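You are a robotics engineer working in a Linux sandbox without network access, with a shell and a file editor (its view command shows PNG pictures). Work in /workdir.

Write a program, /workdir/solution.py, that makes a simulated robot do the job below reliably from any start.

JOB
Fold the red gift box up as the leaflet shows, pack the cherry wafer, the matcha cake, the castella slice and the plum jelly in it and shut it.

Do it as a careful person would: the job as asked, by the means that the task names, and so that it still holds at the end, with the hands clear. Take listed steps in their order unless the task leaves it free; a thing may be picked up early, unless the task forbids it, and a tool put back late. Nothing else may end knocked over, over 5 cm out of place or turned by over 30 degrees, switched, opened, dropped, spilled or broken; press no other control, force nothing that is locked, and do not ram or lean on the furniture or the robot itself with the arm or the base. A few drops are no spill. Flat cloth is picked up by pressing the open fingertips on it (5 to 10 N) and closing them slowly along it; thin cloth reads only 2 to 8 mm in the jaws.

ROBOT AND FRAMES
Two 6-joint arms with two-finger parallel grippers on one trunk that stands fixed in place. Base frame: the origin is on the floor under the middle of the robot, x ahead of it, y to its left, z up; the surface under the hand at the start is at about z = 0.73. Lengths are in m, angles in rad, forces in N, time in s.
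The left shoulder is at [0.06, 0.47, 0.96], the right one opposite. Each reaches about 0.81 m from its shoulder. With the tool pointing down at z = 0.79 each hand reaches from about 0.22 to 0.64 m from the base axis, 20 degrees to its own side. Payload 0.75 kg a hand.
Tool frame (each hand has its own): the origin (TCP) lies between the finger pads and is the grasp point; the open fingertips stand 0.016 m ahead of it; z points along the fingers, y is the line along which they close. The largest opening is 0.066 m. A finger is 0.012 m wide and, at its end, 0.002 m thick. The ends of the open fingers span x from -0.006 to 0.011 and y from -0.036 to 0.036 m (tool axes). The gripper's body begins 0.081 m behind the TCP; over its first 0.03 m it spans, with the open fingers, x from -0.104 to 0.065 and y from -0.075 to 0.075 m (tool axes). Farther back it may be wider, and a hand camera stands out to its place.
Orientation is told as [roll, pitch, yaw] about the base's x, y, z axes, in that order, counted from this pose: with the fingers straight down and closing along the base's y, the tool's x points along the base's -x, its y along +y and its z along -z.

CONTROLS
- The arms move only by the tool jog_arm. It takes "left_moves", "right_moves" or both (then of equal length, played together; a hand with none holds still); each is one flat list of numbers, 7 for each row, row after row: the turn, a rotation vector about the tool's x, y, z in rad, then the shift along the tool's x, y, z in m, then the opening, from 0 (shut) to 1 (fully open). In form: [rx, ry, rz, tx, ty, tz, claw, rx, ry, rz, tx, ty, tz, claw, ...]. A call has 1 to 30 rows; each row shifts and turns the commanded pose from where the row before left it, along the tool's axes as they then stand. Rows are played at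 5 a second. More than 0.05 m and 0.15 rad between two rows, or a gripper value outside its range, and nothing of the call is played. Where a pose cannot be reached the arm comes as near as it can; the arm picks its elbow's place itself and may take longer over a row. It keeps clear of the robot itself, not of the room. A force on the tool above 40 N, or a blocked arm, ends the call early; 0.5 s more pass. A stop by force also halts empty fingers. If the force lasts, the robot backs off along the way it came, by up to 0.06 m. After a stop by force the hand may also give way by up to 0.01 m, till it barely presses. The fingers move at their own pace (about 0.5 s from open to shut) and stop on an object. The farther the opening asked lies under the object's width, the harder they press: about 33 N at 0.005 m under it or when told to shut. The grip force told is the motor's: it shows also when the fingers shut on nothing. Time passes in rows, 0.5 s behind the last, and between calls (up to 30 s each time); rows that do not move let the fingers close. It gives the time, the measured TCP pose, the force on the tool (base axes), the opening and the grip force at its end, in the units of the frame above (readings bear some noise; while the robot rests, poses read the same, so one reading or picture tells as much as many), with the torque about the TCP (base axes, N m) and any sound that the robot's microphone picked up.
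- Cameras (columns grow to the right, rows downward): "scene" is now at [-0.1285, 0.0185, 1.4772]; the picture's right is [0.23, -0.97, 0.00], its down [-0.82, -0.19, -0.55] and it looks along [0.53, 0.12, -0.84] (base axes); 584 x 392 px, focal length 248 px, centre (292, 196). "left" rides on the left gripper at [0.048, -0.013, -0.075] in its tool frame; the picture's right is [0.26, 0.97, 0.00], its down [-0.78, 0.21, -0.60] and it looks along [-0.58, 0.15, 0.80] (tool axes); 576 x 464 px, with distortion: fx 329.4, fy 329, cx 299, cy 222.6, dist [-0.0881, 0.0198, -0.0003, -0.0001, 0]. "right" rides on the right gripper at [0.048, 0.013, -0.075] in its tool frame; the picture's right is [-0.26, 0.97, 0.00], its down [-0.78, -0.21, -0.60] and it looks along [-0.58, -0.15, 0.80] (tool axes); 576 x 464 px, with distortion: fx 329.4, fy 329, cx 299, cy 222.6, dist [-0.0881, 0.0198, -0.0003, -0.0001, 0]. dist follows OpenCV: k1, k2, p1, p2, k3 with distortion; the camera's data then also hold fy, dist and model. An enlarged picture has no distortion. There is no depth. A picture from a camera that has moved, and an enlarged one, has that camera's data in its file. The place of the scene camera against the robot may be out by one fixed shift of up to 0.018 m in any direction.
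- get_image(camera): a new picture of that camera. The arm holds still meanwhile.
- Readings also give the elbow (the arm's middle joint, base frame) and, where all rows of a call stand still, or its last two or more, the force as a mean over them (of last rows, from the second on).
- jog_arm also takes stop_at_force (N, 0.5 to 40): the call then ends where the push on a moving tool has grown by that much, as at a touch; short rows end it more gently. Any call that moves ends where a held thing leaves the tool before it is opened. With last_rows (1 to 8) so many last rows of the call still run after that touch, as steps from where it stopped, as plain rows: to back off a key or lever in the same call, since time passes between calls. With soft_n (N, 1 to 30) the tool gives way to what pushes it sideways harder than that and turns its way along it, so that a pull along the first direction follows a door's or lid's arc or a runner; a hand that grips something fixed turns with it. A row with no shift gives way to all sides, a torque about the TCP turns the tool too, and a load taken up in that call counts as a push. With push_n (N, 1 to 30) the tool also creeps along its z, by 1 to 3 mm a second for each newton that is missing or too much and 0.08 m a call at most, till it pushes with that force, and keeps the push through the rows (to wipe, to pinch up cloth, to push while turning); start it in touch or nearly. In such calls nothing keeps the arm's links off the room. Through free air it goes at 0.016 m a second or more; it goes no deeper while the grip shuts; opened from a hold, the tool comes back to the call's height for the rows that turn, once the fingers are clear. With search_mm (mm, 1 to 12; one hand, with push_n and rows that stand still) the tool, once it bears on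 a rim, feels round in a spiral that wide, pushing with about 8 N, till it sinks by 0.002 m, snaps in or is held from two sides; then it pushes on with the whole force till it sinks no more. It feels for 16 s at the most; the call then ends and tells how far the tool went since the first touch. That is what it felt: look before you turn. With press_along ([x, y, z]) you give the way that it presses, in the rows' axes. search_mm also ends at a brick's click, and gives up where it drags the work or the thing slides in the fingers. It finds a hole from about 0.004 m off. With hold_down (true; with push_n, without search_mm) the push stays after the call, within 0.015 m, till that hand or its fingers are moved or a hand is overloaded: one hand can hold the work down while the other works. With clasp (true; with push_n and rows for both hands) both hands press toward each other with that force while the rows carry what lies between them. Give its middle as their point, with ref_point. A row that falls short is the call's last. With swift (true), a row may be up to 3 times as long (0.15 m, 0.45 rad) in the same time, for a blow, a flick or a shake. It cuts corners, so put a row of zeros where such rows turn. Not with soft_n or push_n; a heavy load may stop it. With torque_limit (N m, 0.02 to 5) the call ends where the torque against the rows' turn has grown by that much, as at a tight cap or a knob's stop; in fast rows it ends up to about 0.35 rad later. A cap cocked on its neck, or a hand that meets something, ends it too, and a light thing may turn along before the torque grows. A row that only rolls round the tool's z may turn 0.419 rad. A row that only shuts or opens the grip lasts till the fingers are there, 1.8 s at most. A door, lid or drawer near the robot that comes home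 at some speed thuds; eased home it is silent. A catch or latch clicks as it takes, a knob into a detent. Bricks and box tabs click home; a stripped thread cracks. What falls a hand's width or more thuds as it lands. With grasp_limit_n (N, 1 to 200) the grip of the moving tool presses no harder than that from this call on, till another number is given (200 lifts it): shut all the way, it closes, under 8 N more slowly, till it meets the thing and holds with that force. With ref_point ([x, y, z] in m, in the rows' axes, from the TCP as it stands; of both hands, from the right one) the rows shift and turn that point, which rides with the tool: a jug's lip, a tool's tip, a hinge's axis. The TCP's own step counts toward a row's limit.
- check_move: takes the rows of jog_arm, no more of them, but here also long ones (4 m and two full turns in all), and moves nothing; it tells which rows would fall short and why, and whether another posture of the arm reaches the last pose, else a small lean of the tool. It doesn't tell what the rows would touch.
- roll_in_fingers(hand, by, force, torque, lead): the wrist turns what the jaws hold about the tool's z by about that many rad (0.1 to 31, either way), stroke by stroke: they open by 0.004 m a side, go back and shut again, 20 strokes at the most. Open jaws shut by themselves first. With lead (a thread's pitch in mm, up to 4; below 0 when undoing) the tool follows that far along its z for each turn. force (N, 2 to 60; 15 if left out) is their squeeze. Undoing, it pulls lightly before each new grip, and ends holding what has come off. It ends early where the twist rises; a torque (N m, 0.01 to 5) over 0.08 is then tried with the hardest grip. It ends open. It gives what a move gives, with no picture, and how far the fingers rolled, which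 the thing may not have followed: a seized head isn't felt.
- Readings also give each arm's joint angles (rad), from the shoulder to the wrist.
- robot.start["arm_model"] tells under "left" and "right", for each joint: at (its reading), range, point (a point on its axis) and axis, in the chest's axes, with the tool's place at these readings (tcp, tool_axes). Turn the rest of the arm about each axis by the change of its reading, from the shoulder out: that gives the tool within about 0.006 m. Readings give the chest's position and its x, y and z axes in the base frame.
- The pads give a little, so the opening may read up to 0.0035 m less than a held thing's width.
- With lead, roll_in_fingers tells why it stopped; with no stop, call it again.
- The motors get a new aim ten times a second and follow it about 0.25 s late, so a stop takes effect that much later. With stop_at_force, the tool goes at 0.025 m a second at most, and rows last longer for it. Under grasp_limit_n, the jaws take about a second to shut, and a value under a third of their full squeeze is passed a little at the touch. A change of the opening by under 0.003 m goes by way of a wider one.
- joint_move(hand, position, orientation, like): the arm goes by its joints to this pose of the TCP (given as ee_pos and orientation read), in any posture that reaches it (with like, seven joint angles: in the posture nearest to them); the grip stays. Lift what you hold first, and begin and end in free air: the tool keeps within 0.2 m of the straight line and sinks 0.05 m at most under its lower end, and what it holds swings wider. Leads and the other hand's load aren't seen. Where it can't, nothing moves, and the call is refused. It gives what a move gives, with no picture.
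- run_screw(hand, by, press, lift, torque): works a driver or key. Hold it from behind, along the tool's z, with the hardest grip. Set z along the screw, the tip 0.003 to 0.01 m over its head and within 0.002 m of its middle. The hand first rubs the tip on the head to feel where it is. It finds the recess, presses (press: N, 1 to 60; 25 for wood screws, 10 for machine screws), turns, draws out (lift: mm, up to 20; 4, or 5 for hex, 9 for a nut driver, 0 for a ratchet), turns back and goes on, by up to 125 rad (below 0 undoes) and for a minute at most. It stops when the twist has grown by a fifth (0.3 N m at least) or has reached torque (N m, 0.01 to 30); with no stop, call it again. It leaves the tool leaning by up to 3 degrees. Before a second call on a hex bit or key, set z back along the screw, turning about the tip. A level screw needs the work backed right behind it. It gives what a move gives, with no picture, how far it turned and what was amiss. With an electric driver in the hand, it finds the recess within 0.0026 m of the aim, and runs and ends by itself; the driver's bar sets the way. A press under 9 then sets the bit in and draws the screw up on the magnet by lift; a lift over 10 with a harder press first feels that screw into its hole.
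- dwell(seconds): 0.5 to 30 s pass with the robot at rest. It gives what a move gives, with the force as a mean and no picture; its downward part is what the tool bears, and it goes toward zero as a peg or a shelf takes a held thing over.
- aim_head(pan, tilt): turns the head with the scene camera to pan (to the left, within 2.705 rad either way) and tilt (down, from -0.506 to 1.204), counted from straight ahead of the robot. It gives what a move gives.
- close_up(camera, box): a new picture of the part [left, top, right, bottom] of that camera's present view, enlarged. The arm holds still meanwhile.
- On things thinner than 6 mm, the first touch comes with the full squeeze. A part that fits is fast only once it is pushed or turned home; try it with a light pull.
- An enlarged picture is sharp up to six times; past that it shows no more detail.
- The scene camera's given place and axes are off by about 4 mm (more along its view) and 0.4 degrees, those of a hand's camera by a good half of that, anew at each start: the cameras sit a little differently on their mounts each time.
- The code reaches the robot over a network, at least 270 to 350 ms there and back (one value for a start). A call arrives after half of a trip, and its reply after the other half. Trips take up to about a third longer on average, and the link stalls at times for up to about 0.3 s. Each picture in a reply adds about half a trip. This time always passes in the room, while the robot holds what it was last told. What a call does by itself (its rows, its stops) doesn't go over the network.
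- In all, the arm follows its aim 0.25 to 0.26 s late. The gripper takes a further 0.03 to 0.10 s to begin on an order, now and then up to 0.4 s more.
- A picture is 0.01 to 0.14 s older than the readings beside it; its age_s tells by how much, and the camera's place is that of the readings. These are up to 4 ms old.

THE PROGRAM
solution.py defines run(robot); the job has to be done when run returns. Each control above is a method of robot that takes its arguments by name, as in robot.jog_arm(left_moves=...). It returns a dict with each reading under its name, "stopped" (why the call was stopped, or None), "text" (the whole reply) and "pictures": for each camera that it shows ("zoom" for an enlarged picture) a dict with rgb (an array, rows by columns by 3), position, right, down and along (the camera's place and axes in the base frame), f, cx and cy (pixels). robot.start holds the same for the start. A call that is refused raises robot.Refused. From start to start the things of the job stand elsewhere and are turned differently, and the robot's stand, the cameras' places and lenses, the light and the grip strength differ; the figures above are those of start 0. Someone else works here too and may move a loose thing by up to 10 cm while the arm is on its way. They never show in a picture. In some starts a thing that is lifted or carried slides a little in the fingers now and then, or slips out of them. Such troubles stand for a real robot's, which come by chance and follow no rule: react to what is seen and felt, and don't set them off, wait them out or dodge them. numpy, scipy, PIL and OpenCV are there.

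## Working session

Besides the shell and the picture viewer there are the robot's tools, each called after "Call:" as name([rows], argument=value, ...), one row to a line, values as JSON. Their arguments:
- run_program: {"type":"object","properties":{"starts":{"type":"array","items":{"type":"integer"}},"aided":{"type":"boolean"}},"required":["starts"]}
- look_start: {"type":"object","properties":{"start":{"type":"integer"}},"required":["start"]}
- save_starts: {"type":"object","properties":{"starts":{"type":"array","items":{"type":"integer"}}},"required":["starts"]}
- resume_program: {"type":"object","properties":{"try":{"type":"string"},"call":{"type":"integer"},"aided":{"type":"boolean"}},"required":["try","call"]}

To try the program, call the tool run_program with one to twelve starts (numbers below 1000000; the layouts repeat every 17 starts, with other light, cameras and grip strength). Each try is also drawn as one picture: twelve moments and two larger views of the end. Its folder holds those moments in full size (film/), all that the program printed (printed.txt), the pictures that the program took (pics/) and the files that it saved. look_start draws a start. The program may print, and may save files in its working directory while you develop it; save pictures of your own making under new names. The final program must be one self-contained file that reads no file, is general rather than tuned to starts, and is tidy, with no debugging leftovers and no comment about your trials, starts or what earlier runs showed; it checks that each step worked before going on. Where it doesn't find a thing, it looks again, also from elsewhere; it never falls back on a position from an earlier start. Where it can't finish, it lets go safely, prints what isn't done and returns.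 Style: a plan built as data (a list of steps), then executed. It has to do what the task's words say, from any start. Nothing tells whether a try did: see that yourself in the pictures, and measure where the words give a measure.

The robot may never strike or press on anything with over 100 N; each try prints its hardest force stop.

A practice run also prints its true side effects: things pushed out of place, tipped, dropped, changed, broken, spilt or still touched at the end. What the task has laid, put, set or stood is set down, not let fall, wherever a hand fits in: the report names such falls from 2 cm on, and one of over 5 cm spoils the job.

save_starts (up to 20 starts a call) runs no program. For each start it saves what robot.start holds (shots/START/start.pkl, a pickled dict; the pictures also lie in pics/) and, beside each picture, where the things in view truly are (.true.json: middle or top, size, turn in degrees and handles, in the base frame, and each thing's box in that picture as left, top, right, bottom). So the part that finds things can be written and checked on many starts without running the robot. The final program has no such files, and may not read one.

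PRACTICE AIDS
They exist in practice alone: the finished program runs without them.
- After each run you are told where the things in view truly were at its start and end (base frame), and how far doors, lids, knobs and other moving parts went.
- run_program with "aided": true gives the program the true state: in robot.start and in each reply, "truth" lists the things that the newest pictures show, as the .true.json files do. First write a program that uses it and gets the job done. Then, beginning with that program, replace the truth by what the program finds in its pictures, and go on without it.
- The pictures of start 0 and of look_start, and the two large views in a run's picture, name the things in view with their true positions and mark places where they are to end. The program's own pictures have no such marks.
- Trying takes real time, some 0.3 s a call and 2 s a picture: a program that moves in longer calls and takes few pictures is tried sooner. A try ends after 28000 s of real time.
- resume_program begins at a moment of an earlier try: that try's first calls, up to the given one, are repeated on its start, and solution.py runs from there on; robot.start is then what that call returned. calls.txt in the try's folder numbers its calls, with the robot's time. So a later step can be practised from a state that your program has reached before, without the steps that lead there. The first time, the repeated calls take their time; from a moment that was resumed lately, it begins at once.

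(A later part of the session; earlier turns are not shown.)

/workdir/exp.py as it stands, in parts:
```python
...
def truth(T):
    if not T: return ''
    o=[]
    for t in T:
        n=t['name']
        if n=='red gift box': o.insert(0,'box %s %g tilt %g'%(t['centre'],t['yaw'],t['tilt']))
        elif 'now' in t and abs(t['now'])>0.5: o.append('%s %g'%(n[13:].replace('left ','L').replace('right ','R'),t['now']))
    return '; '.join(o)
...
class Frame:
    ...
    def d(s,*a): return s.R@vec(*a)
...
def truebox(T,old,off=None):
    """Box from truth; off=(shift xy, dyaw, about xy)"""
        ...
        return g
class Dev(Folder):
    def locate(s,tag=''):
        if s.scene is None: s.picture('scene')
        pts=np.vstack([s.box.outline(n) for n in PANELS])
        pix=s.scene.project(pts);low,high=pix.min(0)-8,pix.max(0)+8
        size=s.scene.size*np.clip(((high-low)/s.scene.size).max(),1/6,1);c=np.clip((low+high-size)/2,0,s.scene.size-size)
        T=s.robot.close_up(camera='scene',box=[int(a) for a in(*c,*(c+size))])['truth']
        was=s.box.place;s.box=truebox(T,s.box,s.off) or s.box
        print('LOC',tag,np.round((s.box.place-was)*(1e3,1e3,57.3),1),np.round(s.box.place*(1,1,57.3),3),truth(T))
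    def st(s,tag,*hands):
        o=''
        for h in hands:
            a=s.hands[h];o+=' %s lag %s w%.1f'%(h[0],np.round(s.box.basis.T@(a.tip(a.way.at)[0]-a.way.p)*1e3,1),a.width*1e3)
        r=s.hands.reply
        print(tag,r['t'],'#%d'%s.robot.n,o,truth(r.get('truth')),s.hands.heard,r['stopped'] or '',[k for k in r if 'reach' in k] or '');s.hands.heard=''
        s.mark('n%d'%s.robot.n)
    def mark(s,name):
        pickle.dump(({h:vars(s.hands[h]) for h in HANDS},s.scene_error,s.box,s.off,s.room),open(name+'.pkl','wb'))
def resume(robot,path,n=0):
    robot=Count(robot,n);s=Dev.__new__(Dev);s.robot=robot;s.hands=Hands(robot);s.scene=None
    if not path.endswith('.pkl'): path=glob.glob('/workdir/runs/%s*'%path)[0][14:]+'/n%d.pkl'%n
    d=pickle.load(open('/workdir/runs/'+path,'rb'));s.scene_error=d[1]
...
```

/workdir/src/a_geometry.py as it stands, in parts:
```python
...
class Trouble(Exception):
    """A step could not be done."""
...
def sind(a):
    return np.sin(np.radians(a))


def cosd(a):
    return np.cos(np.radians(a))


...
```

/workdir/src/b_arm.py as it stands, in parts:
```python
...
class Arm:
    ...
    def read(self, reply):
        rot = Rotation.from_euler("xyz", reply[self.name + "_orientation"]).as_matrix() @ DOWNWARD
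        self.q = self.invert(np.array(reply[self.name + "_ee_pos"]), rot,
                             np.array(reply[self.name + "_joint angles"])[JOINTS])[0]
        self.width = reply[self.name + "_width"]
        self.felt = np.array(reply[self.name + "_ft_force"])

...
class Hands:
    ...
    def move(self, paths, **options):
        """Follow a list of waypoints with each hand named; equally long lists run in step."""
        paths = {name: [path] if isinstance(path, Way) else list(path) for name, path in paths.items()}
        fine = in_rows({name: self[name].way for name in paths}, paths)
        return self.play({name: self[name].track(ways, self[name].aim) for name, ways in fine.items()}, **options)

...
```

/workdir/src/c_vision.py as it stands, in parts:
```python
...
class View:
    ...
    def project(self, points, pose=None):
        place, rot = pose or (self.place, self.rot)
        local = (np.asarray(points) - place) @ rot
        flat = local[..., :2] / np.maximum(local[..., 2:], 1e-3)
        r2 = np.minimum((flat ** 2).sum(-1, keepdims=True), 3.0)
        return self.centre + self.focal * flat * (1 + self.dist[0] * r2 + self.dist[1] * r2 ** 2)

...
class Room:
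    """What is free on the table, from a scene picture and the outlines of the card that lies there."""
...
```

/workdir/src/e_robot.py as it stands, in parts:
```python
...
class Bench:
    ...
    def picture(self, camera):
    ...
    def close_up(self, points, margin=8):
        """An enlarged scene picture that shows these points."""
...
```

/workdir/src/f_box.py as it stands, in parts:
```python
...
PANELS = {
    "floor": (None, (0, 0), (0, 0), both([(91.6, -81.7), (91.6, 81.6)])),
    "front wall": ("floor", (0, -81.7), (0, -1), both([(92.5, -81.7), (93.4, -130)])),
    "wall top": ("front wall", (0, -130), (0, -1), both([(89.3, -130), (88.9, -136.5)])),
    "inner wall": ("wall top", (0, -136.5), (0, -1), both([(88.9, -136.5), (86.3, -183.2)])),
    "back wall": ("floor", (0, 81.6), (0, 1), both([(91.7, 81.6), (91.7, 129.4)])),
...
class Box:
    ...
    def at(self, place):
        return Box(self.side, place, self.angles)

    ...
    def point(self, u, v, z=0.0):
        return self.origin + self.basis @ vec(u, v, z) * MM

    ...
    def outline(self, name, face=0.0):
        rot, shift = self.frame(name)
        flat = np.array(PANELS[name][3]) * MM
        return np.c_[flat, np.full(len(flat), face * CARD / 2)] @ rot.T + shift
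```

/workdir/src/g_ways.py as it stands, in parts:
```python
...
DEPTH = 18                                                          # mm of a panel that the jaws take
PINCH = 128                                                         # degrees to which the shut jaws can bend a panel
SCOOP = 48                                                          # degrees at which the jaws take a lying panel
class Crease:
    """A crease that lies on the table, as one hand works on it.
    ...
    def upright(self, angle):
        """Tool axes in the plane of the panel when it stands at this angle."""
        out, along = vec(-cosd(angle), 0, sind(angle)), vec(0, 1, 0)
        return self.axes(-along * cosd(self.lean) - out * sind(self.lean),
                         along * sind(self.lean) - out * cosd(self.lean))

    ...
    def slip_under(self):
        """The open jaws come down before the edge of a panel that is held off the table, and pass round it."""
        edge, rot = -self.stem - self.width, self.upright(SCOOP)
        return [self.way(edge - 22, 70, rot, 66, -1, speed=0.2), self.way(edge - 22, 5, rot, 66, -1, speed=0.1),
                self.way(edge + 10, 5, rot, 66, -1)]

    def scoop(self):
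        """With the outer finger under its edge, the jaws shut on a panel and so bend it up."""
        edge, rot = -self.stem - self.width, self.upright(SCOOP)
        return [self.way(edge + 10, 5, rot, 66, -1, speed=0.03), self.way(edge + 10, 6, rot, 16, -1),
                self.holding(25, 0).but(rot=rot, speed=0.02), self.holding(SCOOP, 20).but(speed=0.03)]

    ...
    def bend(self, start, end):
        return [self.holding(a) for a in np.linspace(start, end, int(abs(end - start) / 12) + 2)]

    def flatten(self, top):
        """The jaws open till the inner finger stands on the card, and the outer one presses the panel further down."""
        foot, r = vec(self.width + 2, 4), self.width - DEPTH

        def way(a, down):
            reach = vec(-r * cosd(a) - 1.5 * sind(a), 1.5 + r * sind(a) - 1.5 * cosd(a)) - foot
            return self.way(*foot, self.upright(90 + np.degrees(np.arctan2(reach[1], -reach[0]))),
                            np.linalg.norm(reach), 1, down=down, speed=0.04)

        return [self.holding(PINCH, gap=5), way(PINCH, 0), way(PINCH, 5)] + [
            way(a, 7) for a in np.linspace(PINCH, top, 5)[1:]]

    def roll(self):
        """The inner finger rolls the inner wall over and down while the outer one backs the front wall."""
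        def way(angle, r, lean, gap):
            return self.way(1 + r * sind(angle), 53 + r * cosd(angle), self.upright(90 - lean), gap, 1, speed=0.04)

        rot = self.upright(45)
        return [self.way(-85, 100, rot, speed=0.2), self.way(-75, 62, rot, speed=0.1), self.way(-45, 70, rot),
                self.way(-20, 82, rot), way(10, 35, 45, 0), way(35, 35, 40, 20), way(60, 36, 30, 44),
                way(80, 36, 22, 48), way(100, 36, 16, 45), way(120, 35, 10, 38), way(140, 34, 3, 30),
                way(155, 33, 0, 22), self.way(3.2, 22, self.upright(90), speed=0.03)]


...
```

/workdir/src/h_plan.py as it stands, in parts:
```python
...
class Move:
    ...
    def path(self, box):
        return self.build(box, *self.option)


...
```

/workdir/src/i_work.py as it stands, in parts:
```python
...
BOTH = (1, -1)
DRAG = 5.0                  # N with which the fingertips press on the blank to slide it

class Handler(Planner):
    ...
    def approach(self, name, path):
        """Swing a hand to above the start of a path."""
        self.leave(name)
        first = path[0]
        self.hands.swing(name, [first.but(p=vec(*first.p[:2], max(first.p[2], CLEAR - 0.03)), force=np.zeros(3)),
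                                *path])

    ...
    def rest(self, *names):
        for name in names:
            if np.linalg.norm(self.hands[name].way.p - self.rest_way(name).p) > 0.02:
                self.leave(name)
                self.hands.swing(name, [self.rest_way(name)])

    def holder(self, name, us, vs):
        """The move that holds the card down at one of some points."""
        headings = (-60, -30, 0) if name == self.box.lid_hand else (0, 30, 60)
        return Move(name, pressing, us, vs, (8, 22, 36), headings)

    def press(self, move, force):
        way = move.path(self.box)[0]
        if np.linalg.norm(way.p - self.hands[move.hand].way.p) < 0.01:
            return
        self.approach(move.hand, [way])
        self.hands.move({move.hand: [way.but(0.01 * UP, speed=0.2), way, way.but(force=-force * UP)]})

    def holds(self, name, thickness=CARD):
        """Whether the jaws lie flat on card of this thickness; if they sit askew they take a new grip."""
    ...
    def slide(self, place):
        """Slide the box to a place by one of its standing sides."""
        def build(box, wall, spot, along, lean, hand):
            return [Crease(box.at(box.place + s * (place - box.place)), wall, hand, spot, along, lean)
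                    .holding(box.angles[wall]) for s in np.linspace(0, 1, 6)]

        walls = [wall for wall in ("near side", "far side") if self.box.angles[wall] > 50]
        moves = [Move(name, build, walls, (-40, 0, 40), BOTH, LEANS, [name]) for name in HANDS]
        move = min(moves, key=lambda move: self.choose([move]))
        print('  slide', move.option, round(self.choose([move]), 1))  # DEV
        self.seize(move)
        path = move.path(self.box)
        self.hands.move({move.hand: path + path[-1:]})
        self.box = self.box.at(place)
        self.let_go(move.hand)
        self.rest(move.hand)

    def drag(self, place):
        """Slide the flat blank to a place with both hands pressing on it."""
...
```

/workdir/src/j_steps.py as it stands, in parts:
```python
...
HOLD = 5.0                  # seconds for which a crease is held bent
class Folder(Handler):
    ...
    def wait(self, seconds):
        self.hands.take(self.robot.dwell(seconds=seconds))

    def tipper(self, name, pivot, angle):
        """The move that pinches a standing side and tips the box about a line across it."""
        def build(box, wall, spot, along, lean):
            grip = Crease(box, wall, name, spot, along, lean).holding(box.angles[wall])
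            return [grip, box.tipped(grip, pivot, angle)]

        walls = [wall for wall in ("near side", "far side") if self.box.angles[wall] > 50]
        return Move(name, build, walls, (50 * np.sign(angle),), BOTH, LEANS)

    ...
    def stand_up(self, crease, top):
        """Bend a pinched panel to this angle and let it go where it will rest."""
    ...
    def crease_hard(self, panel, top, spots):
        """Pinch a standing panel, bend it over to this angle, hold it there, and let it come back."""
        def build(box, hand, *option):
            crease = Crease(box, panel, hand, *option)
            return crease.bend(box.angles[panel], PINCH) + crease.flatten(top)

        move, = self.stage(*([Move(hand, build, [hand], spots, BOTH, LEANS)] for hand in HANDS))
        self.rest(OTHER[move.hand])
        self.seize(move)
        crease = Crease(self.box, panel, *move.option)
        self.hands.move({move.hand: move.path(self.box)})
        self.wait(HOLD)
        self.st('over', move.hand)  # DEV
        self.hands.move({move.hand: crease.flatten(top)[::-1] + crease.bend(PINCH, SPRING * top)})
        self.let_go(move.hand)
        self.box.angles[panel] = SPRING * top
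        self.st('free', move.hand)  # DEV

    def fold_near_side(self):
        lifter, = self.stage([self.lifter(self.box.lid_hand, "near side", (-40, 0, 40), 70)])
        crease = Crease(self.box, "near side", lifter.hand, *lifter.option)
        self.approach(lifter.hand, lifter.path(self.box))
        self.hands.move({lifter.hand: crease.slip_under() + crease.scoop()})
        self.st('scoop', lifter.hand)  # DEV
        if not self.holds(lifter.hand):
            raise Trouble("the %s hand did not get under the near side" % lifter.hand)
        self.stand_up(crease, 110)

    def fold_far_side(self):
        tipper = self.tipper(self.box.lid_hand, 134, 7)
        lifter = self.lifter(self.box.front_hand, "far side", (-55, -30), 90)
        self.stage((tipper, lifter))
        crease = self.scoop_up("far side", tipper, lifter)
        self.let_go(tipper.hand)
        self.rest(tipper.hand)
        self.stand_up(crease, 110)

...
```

Call:
resume_program(try="031_start6", call=35, aided=true)

```text
start 6: the program crashed; ended at 329 s after 81 calls; force stops 0; side effects: none; picture: runs/048_start6/film.png
truly, at the start (base frame, m): red gift box middle [0.454, -0.016, 0.731], turned 5.0 degrees; cherry wafer middle [0.376, 0.439, 0.743], turned -66.0 degrees; red gift box inside top [0.454, -0.014, 0.733], turned 5.0 degrees; matcha cake middle [0.369, -0.412, 0.743], turned 13.0 degrees; castella slice middle [0.469, 0.476, 0.743], turned -71.0 degrees; plum jelly middle [0.341, -0.316, 0.743], turned 22.0 degrees; red gift box left front ear middle [0.349, -0.134, 0.731], turned to -0.0 degrees (shut 90.0, open 0.0); red gift box left side middle [0.339, -0.027, 0.731], turned to 0.0 degrees (shut 90.0, open 0.0); red gift box left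 lid wing middle [0.329, 0.183, 0.731], turned to 0.0 degrees (shut 90.0, open 0.0); red gift box front wall middle [0.464, -0.121, 0.731], turned to -0.0 degrees (shut 90.0, open 0.0); red gift box lid middle [0.434, 0.19, 0.731], turned to 0.0 degrees (shut 90.0, open 0.0); red gift box wall top middle [0.466, -0.148, 0.731], turned to -0.0 degrees (shut 90.0, open 0.0); red gift box inner wall middle [0.469, -0.175, 0.731], turned to 0.0 degrees (shut 90.0, open 0.0); red gift box lid flap middle [0.425, 0.285, 0.731], turned to 0.0 degrees (shut 90.0, open 0.0); red gift box left back ear middle [0.329, 0.078, 0.731], turned to 0.0 degrees (shut 90.0, open 0.0); red gift box back wall middle [0.444, 0.09, 0.731], turned to -0.0 degrees (shut 90.0, open 0.0)
truly, at the end (base frame, m): red gift box middle [0.37, 0.0, 0.731], turned -36.0 degrees; cherry wafer middle [0.376, 0.439, 0.743], turned -66.0 degrees; red gift box inside top [0.371, 0.001, 0.733], turned -36.0 degrees; matcha cake middle [0.369, -0.412, 0.743], turned 13.0 degrees; castella slice middle [0.469, 0.476, 0.743], turned -71.0 degrees; plum jelly middle [0.341, -0.316, 0.743], turned 22.0 degrees; red gift box right side middle [0.454, -0.061, 0.752], turned to 57.7 degrees (shut 90.0, open 0.0); red gift box right back ear middle [0.515, 0.024, 0.752], turned to 1.0 degrees (shut 90.0, open 0.0); red gift box right front ear middle [0.391, -0.148, 0.752], turned to 0.1 degrees (shut 90.0, open 0.0); red gift box back wall middle [0.432, 0.086, 0.732], turned to 0.0 degrees (shut 90.0, open 0.0); red gift box front wall middle [0.308, -0.086, 0.732], turned to 0.1 degrees (shut 90.0, open 0.0); red gift box wall top middle [0.292, -0.108, 0.732], turned to -0.0 degrees (shut 90.0, open 0.0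); red gift box inner wall middle [0.276, -0.13, 0.732], turned to 0.0 degrees (shut 90.0, open 0.0); red gift box left side middle [0.282, 0.063, 0.749], turned to 46.8 degrees (shut 90.0, open 0.0); red gift box right lid wing middle [0.578, 0.108, 0.732], turned to 0.4 degrees (shut 90.0, open 0.0); red gift box left back ear middle [0.344, 0.148, 0.749], turned to 0.2 degrees (shut 90.0, open 0.0)
truly, parts that move: red gift box left front ear turns from 90 (shut) to 0 (open) degrees: -0 at the start, -0 to 1.4 on the way, 0.8 at the end; red gift box left side turns from 90 (shut) to 0 (open) degrees: 0 at the start, -0.2 to 89.2 on the way, 46.8 at the end; red gift box left lid wing turns from 90 (shut) to 0 (open) degrees: 0 at the start, 0 to 1.4 on the way, 1.4 at the end; red gift box front wall turns from 90 (shut) to 0 (open) degrees: -0 at the start, -0 to 0.9 on the way, 0.1 at the end; red gift box lid turns from 90 (shut) to 0 (open) degrees: 0 at the start, -0.1 to 3 on the way, -0 at the end; red gift box wall top turns from 90 (shut) to 0 (open) degrees: -0 at the start, -0 to 0.1 on the way, -0 at the end; red gift box inner wall turns from 90 (shut) to 0 (open) degrees: 0 at the start, 0 to 0.1 on the way, 0 at the end; red gift box lid flap turns from 90 (shut) to 0 (open) degrees: 0 at the start, 0 to 0.4 on the way, 0.4 at the end
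near side', 40, 1, 15, 'left') 0.2
LOC  [ 1.3 -1.6  0. ] [  0.381  -0.002 -34.971] box [0.376, -0.002, 0.732] -35 tilt 0; Llid wing 1.4
  staged 0.2 [('near side', np.int64(50), -1, -15), (-55, 1, 20)]
tipped 250.8 #92  l lag [-0.7 -0.8 -1.8] w2.0 box [0.375, -0.003, 0.744] -36 tilt 7; Lside 63.3; back wall 3.7; Rside 0.9; Lfront ear 1.1; Llid wing 1.3; lid 3   
scoop 257.4 #95  r lag [ 1.6  0.7 -0.3] w2.1 box [0.378, -0.002, 0.733] -34 tilt 1; Lside 64.3; Rside 44.7; Lfront ear 1.1; Rback ear 1.1   
free 278.8 #103  r lag [ 0.1 -0.  -1.3] w35.1 box [0.377, -0.004, 0.732] -35 tilt 0; Rside 59; Rback ear 1; Lfront ear 1; Lside 47.2   
LOC  [ 0.7 -1.8  0.4] [  0.382  -0.003 -34.604] box [0.377, -0.004, 0.732] -35 tilt 0; Llid wing 1.4
== 282.3 #105  box [0.377, -0.004, 0.732] -35 tilt 0; Llid wing 1.4   
  staged 0.0 [('right', -40, 1, 15)]
over 302.2 #109  r lag [ 4.4 -1.   1.4] w25.1 box [0.354, 0.018, 0.731] -40 tilt 0; Rside 90.8; Rback ear 1; Lside 47; Lfront ear 0.8   
free 314.5 #112  r lag [ 0.9  1.1 -0.6] w35.1 box [0.37, 0.0, 0.731] -36 tilt 0; Rside 64; Rback ear 1; Lside 46.8; Lfront ear 0.8   
LOC  [-7.   3.8 -1. ] [  0.375   0.    -35.628] box [0.37, 0.0, 0.731] -36 tilt 0; Llid wing 1.4
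== 318.1 #114  box [0.37, 0.0, 0.731] -36 tilt 0; Llid wing 1.4   
  place 1.0 -> 0.2 [  0.4    -0.02  -30.002]
  slide ('far side', 0, 1, 15, 'right') 0.0
Traceback (most recent call last):
  File "solution.py", line 9, in run
    s.crease_hard(n,158,(-40,0,40));s.rest(L,F);s.locate();s.st('==')
    ~~~~~~~~~~~~~^^^^^^^^^^^^^^^^^^
  File "/workdir/src/j_steps.py", line 88, in crease_hard
    move, = self.stage(*([Move(hand, build, [hand], spots, BOTH, LEANS)] for hand in HANDS))
            ~~~~~~~~~~^^^^^^^^^^^^^^^^^^^^^^^^^^^^^^^^^^^^^^^^^^^^^^^^^^^^^^^^^^^^^^^^^^^^^^
  File "/workdir/src/i_work.py", line 117, in stage
    (self.slide if self.box.angles["near side"] > 50 else self.drag)(place)
    ~~~~~~~~~~~~~~~~~~~~~~~~~~~~~~~~~~~~~~~~~~~~~~~~~~~~~~~~~~~~~~~~^^^^^^^
  File "/workdir/src/i_work.py", line 82, in slide
    self.seize(move)
    ~~~~~~~~~~^^^^^^
  File "/workdir/src/i_work.py", line 65, in seize
    raise Trouble("the %s hand did not get hold of the card" % move.hand)
a_geometry.Trouble: the right hand did not get hold of the card
```

```bash
cd /workdir; head -22 runs/048_start6/printed.txt | cut -c1-200; python3 dev.py 3 0.8 $(ls runs/048_start6/pics/*zoom.png | tail -6)
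```

```text
LOC  [ 0.  0. -0.] [ 0.459 -0.015  5.647] box [0.454, -0.016, 0.731] 5 tilt 0
  place 28.3 -> 0.5 [  0.38   -0.02  -30.002]
  drag 0.0 [(-50, -100, 8, 60), (50, 150, 22, 0)]
LOC  [ 43.  -26.7  17.2] [  0.423  -0.047 -12.781] box [0.418, -0.047, 0.732] -13 tilt 0
  place 8.2 -> 0.4 [  0.38   -0.02  -30.002]
  drag 0.0 [(50, -150, 8, 0), (0, 150, 22, -60)]
LOC  [22.2 -8.2  8.9] [  0.402  -0.028 -21.124] box [0.397, -0.029, 0.732] -21 tilt 0
  staged 1.6 [(-50, 1), (-116, -35, 22, -90), (40, 1, -40)]
heaved 158.9 #63  r lag [-3.6 -0.8  4.9] w66.0 box [0.373, -0.02, 0.797] -21 tilt 45; Lside 44; Rside 9.4; Lfront ear 1.4; back wall 14.3   
down 163.4 #64  r lag [ 1.5 -0.4 -3.3] w66.0 box [0.397, -0.029, 0.747] -21 tilt 10; Lside 9.5; Rside 1; Lfront ear 1.4; front wall 0.9; back wall 1.7   
LOC  [-1.1  1.8 -0.1] [  0.401  -0.026 -21.177] box [0.396, -0.027, 0.731] -21 tilt 0; Llid wing 1.4; front wall 0.7
== 177.9 #70  box [0.396, -0.027, 0.731] -21 tilt 0; Llid wing 1.4; front wall 0.7   
  staged 0.3 [(40, 1, -40)]
scoop 190.0 #72  l lag [-1.4 -2.4  4.3] w2.7 box [0.41, -0.033, 0.731] -21 tilt 0; Lside 35.3; Lfront ear 1.2; Llid wing 1.4   
free 202.0 #77  l lag [-0.   0.   0.1] w35.3 box [0.412, -0.037, 0.731] -21 tilt 0; Lside 48; Llid wing 1.4; Lfront ear 1.2   
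LOC  [16.2 -9.9  0.5] [  0.417  -0.036 -20.722] box [0.412, -0.037, 0.731] -21 tilt 0; Llid wing 1.4; Lfront ear 1.2
== 206.8 #79  box [0.412, -0.037, 0.731] -21 tilt 0; Llid wing 1.4; Lfront ear 1.2   
  place 0.9 -> 0.3 [  0.38   -0.    -35.003]
  slide ('near side', 40, 1, 15, 'left') 0.2
LOC  [ 1.3 -1.6  0. ] [  0.381  -0.002 -34.971] box [0.376, -0.002, 0.732] -35 tilt 0; Llid wing 1.4
  staged 0.2 [('near side', np.int64(50), -1, -15), (-55, 1, 20)]
tipped 250.8 #92  l lag [-0.7 -0.8 -1.8] w2.0 box [0.375, -0.003, 0.744] -36 tilt 7; Lside 63.3; back wall 3.7; Rside 0.9; Lfront ear 1.1; Llid wing 1.3; lid 3   
```

View /workdir/pics/s.png

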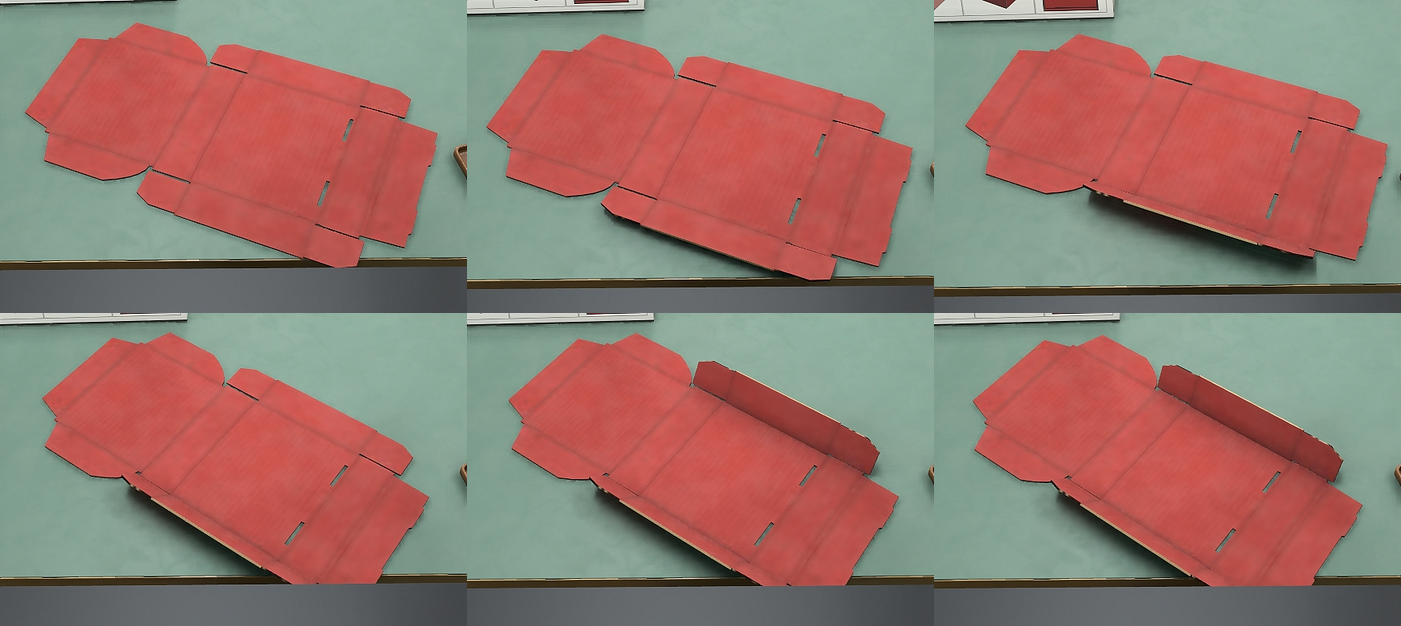

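```bash
cd /workdir; python3 - <<'E'
p='src/g_ways.py';t=open(p).read()
a=t.index("    def flatten(self");b=t.index("    def roll(")
new='''    def flatten(self, top):
        """The jaws open and come upright while the outer finger presses the panel further down."""
        r = self.width - DEPTH

        def way(s):
            a = PINCH + (top - PINCH) * min(1.0, 1.3 * s)
            tool = PINCH + (100 - PINCH) * s
            return self.way(-r * cosd(a) - 1.5 * sind(a), 1.5 + r * sind(a) - 1.5 * cosd(a), self.upright(tool),
                            8 + 22 * sind(a - tool), -1, down=5, speed=0.03)

        return [way(s) for s in np.linspace(0, 1, 7)]

'''
t=t[:a]+new+t[b:]
t=t.replace("PINCH = 128 ","PINCH = 135 ")
open(p,'w').write(t)

p='src/j_steps.py';t=open(p).read()
a=t.index("    def fold_near_side(");b=t.index("    def fold_far_side(")
new='''    def fold_near_side(self):
        lifter, hold = self.stage((self.lifter(self.box.lid_hand, "near side", (0, 40), 70),
                                   self.holder(self.box.front_hand, (60, 116), (-10, 20))))
        crease = Crease(self.box, "near side", lifter.hand, *lifter.option)
        self.press(hold, 10)
        self.approach(lifter.hand, lifter.path(self.box))
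        self.hands.move({lifter.hand: crease.slip_under() + crease.scoop()})
        self.st('scoop', lifter.hand)  # DEV
        if not self.holds(lifter.hand):
            raise Trouble("the %s hand did not get under the near side" % lifter.hand)
        self.rest(hold.hand)
        self.stand_up(crease, 110)

'''
t=t[:a]+new+t[b:]
t=t.replace("""        self.hands.move({move.hand: move.path(self.box)})
        self.wait(HOLD)""","""        self.hands.move({move.hand: crease.bend(self.box.angles[panel], PINCH)})
        self.st('pinch', move.hand)  # DEV
        for w in crease.flatten(top):  # DEV
            self.hands.move({move.hand: w})  # DEV
            print('   ', np.round(crease.basis.T @ (self.hands[move.hand].tip(w.at)[0] - w.p) * 1e3, 1), self.tr())  # DEV
        self.wait(HOLD)""")
open(p,'w').write(t)

p='src/i_work.py';t=open(p).read()
t=t.replace("DRAG = 5.0 ","DRAG = 9.0 ")
t=t.replace("""        self.box = self.box.at(place)
        self.rest(*HANDS)

    def stage""","""        self.box = self.box.at(place)
        self.st('dragged', *HANDS)  # DEV
        self.rest(*HANDS)

    def stage""")
t=t.replace("""self.box.angles["near side"] > 50 else""","""self.box.angles["near side"] > 35 else""")
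t=t.replace("if self.box.angles[wall] > 50]","if self.box.angles[wall] > 35]")
open(p,'w').write(t)
p='src/j_steps.py';t=open(p).read()
t=t.replace("if self.box.angles[wall] > 50]","if self.box.angles[wall] > 35]")
open(p,'w').write(t)

p='exp.py';t=open(p).read()
a=t.index("class Dev(");b=t.index("    def st(s")
new='''class Dev(Folder):
    def alltruth(s):
        T={}
        for u,v in ((-110,-110),(110,-110),(-110,170),(110,170)):
            p=s.box.point(u,v,20);pix=s.scene.project(p);w=s.scene.size/8
            for t in s.robot.close_up(camera='scene',box=[int(a) for a in(*(pix-w/2),*(pix+w/2))])['truth']: T[t['name']]=t
        return T
    def locate(s,tag=''):
        if s.scene is None: s.picture('scene')
        pts=np.vstack([s.box.outline(n) for n in PANELS])
        pix=s.scene.project(pts);low,high=pix.min(0)-8,pix.max(0)+8
        size=s.scene.size*np.clip(((high-low)/s.scene.size).max(),1/6,1);c=np.clip((low+high-size)/2,0,s.scene.size-size)
        T=s.alltruth() if max(s.box.angles.values())>5 else {}
        r=s.robot.close_up(camera='scene',box=[int(a) for a in(*c,*(c+size))])
        for t in r['truth']: T[t['name']]=t
        T=list(T.values());old=s.box
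        was=s.box.place;s.box=truebox(T,s.box,s.off) or s.box
        pickle.dump((r['pictures']['zoom'],s.scene_error,old,s.box,[t['name'] for t in T]),open('v%d.pkl'%s.robot.n,'wb'))
        print('LOC',tag,np.round((s.box.place-was)*(1e3,1e3,57.3),1),np.round(s.box.place*(1,1,57.3),3),truth(T))
    def tr(s): return truth(s.hands.reply.get('truth'))
'''
t=t[:a]+new+t[b:]
t=t.replace("elif 'now' in t and abs(t['now'])>0.5","elif 'now' in t and abs(t['now'])>1.5")
open(p,'w').write(t)
E
cat > solution.py <<'E'
import sys;sys.path.insert(0,'/workdir')
from exp import *
def run(robot):
    s=resume(robot,'031_start6/cal.pkl',35);H=s.hands;F,L='right','left';robot=s.robot
    s.locate();s.room=Room(s.picture('scene'),[s.box.outline(n) for n in PANELS])
    for f in (s.heave,s.fold_near_side,s.fold_far_side):
        f();s.rest(L,F);s.locate();s.st('==')
    for n in ('far side','near side'):
        s.crease_hard(n,158,(-40,0,40));s.rest(L,F);s.locate();s.st('==')
E
```

```text
(no output)
```

Call:
resume_program(try="031_start6", call=35, aided=true)

```text
start 6: the program crashed; ended at 202 s after 43 calls; force stops 1, the hardest at 40 N; side effects: gb box is still touched; picture: runs/049_start6/film.png
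truly, at the start (base frame, m): red gift box middle [0.454, -0.016, 0.731], turned 5.0 degrees; cherry wafer middle [0.376, 0.439, 0.743], turned -66.0 degrees; red gift box inside top [0.454, -0.014, 0.733], turned 5.0 degrees; matcha cake middle [0.369, -0.412, 0.743], turned 13.0 degrees; castella slice middle [0.469, 0.476, 0.743], turned -71.0 degrees; plum jelly middle [0.341, -0.316, 0.743], turned 22.0 degrees; red gift box left front ear middle [0.349, -0.134, 0.731], turned to -0.0 degrees (shut 90.0, open 0.0); red gift box left side middle [0.339, -0.027, 0.731], turned to 0.0 degrees (shut 90.0, open 0.0); red gift box left lid wing middle [0.329, 0.183, 0.731], turned to 0.0 degrees (shut 90.0, open 0.0); red gift box front wall middle [0.464, -0.121, 0.731], turned to -0.0 degrees (shut 90.0, open 0.0); red gift box lid middle [0.434, 0.19, 0.731], turned to 0.0 degrees (shut 90.0, open 0.0); red gift box wall top middle [0.466, -0.148, 0.731], turned to -0.0 degrees (shut 90.0, open 0.0); red gift box inner wall middle [0.469, -0.175, 0.731], turned to 0.0 degrees (shut 90.0, open 0.0); red gift box lid flap middle [0.425, 0.285, 0.731], turned to 0.0 degrees (shut 90.0, open 0.0); red gift box left back ear middle [0.329, 0.078, 0.731], turned to 0.0 degrees (shut 90.0, open 0.0); red gift box back wall middle [0.444, 0.09, 0.731], turned to -0.0 degrees (shut 90.0, open 0.0)
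truly, at the end (base frame, m): red gift box middle [0.391, -0.024, 0.731], turned -25.0 degrees; cherry wafer middle [0.376, 0.439, 0.743], turned -66.0 degrees; red gift box inside top [0.392, -0.023, 0.733], turned -25.0 degrees; matcha cake middle [0.369, -0.412, 0.743], turned 13.0 degrees; castella slice middle [0.469, 0.476, 0.743], turned -71.0 degrees; plum jelly middle [0.341, -0.316, 0.743], turned 22.0 degrees; red gift box left side middle [0.287, 0.024, 0.739], turned to 17.2 degrees (shut 90.0, open 0.0); red gift box left back ear middle [0.332, 0.119, 0.739], turned to 0.2 degrees (shut 90.0, open 0.0); red gift box right side middle [0.497, -0.073, 0.732], turned to 1.0 degrees (shut 90.0, open 0.0); red gift box front wall middle [0.347, -0.12, 0.732], turned to 0.8 degrees (shut 90.0, open 0.0); red gift box right front ear middle [0.451, -0.17, 0.732], turned to 0.1 degrees (shut 90.0, open 0.0); red gift box back wall middle [0.436, 0.072, 0.732], turned to 0.0 degrees (shut 90.0, open 0.0); red gift box wall top middle [0.336, -0.145, 0.732], turned to 0.4 degrees (shut 90.0, open 0.0); red gift box right back ear middle [0.54, 0.023, 0.732], turned to 0.1 degrees (shut 90.0, open 0.0); red gift box inner wall middle [0.324, -0.17, 0.733], turned to -0.0 degrees (shut 90.0, open 0.0); red gift box left front ear middle [0.243, -0.074, 0.739], turned to 0.4 degrees (shut 90.0, open 0.0)
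truly, parts that move: red gift box left front ear turns from 90 (shut) to 0 (open) degrees: -0 at the start, -0 to 0.4 on the way, 0.4 at the end; red gift box left side turns from 90 (shut) to 0 (open) degrees: 0 at the start, -0.1 to 44 on the way, 17.2 at the end; red gift box left lid wing turns from 90 (shut) to 0 (open) degrees: 0 at the start, 0 to 1.4 on the way, 1.4 at the end; red gift box front wall turns from 90 (shut) to 0 (open) degrees: -0 at the start, -0 to 1.3 on the way, 0.8 at the end; red gift box lid turns from 90 (shut) to 0 (open) degrees: 0 at the start, 0 to 0.1 on the way, 0 at the end; red gift box wall top turns from 90 (shut) to 0 (open) degrees: -0 at the start, -0 to 0.4 on the way, 0.4 at the end; red gift box inner wall turns from 90 (shut) to 0 (open) degrees: 0 at the start, 0 to 0 on the way, -0 at the end; red gift box lid flap turns from 90 (shut) to 0 (open) degrees: 0 at the start, 0 to 0.5 on the way, 0.5 at the end
LOC  [ 0.  0. -0.] [ 0.459 -0.015  5.647] box [0.454, -0.016, 0.731] 5 tilt 0
  place 28.3 -> 0.5 [  0.38   -0.02  -30.002]
  drag 0.0 [(-50, -100, 8, 60), (50, 150, 22, 0)]
dragged 94.8 #43  l lag [-3.  -8.4  1.3] w29.9 r lag [-6.2 -6.2 -0.5] w30.3 box [0.402, -0.048, 0.732] -17 tilt 0   
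LOC  [ 29.7 -27.5  13.2] [  0.41   -0.047 -16.761] box [0.404, -0.048, 0.732] -17 tilt 0
  place 2.9 -> 0.4 [  0.38   -0.02  -30.002]
  drag 0.0 [(0, -100, 8, 60), (0, 220, 22, -60)]
dragged 125.1 #53  l lag [-1.1  1.1  1. ] w30.5 r lag [-7.4 -1.6 -1.2] w29.1 box [0.394, -0.028, 0.732] -25 tilt 0   
LOC  [20.3 -7.4  5.7] [  0.4    -0.027 -24.292] box [0.395, -0.028, 0.732] -24 tilt 0
  staged 0.9 [(-50, 1), (-116, -35, 22, -90), (40, 1, -40)]
heaved 163.7 #63  r lag [-3.2  0.4  4.4] w66.0 box [0.372, -0.019, 0.796] -24 tilt 45; Lside 44; Rside 9.4; back wall 14.3   
down 168.2 #64  r lag [-1.2 -0.9 -2.4] w65.6 box [0.395, -0.028, 0.747] -24 tilt 10; Lside 9.8; back wall 1.9   
LOC  [-3.7  3.2 -0.3] [  0.397  -0.024 -24.627] box [0.391, -0.025, 0.732] -25 tilt 0
== 182.7 #74  box [0.391, -0.025, 0.732] -25 tilt 0   
  staged 0.3 [(40, 1, -40), (60, -10, 36, 30)]
FAULT stopped in row 9 (left hand): the force on the tool passed its limit at 40 N (the readings are from after the stop); the commanded pose is now the measured one
Traceback (most recent call last):
  File "solution.py", line 7, in run
    f();s.rest(L,F);s.locate();s.st('==')
    ~^^
  File "/workdir/src/j_steps.py", line 110, in fold_near_side
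    self.hands.move({lifter.hand: crease.slip_under() + crease.scoop()})
    ~~~~~~~~~~~~~~~^^^^^^^^^^^^^^^^^^^^^^^^^^^^^^^^^^^^^^^^^^^^^^^^^^^^^
  File "/workdir/src/b_arm.py", line 293, in move
    return self.play({name: self[name].track(ways, self[name].aim) for name, ways in fine.items()}, **options)
           ~~~~~~~~~^^^^^^^^^^^^^^^^^^^^^^^^^^^^^^^^^^^^^^^^^^^^^^^^^^^^^^^^^^^^^^^^^^^^^^^^^^^^^^^^^^^^^^^^^^
  File "/workdir/src/b_arm.py", line 308, in play
    raise Trouble("a move ended early (%s)" % fault)
a_geometry.Trouble: a move ended early (stopped in row 9 (left hand): the force on the tool passed its limit at 40 N (the readings are from after the stop); the commanded pose is now the measured one)
```

```bash
cd /workdir; cat > pr.sh <<'E'
#!/bin/bash
# print the newest run's output: pr.sh [first line] [last line]
d=$(ls -d /workdir/runs/* | tail -1); sed 's/np\.int64//g;s/np\.float64//g' $d/printed.txt | cut -c1-${3:-190} | sed -n "${1:-1},${2:-\$}p"
E
chmod +x pr.sh; ./pr.sh 1 32
```

```text
LOC  [ 0.  0. -0.] [ 0.459 -0.015  5.647] box [0.454, -0.016, 0.731] 5 tilt 0
  place 28.3 -> 0.5 [  0.38   -0.02  -30.002]
  drag 0.0 [(-50, -100, 8, 60), (50, 150, 22, 0)]
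dragged 94.8 #43  l lag [-3.  -8.4  1.3] w29.9 r lag [-6.2 -6.2 -0.5] w30.3 box [0.402, -0.048, 0.732] -17 tilt 0   
LOC  [ 29.7 -27.5  13.2] [  0.41   -0.047 -16.761] box [0.404, -0.048, 0.732] -17 tilt 0
  place 2.9 -> 0.4 [  0.38   -0.02  -30.002]
  drag 0.0 [(0, -100, 8, 60), (0, 220, 22, -60)]
dragged 125.1 #53  l lag [-1.1  1.1  1. ] w30.5 r lag [-7.4 -1.6 -1.2] w29.1 box [0.394, -0.028, 0.732] -25 tilt 0   
LOC  [20.3 -7.4  5.7] [  0.4    -0.027 -24.292] box [0.395, -0.028, 0.732] -24 tilt 0
  staged 0.9 [(-50, 1), (-116, -35, 22, -90), (40, 1, -40)]
heaved 163.7 #63  r lag [-3.2  0.4  4.4] w66.0 box [0.372, -0.019, 0.796] -24 tilt 45; Lside 44; Rside 9.4; back wall 14.3   
down 168.2 #64  r lag [-1.2 -0.9 -2.4] w65.6 box [0.395, -0.028, 0.747] -24 tilt 10; Lside 9.8; back wall 1.9   
LOC  [-3.7  3.2 -0.3] [  0.397  -0.024 -24.627] box [0.391, -0.025, 0.732] -25 tilt 0
== 182.7 #74  box [0.391, -0.025, 0.732] -25 tilt 0   
  staged 0.3 [(40, 1, -40), (60, -10, 36, 30)]
FAULT stopped in row 9 (left hand): the force on the tool passed its limit at 40 N (the readings are from after the stop); the commanded pose is now the measured one
Traceback (most recent call last):
  File "solution.py", line 7, in run
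    f();s.rest(L,F);s.locate();s.st('==')
    ~^^
  File "/workdir/src/j_steps.py", line 110, in fold_near_side
    self.hands.move({lifter.hand: crease.slip_under() + crease.scoop()})
    ~~~~~~~~~~~~~~~^^^^^^^^^^^^^^^^^^^^^^^^^^^^^^^^^^^^^^^^^^^^^^^^^^^^^
  File "/workdir/src/b_arm.py", line 293, in move
    return self.play({name: self[name].track(ways, self[name].aim) for name, ways in fine.items()}, **options)
           ~~~~~~~~~^^^^^^^^^^^^^^^^^^^^^^^^^^^^^^^^^^^^^^^^^^^^^^^^^^^^^^^^^^^^^^^^^^^^^^^^^^^^^^^^^^^^^^^^^^
  File "/workdir/src/b_arm.py", line 308, in play
    raise Trouble("a move ended early (%s)" % fault)
```

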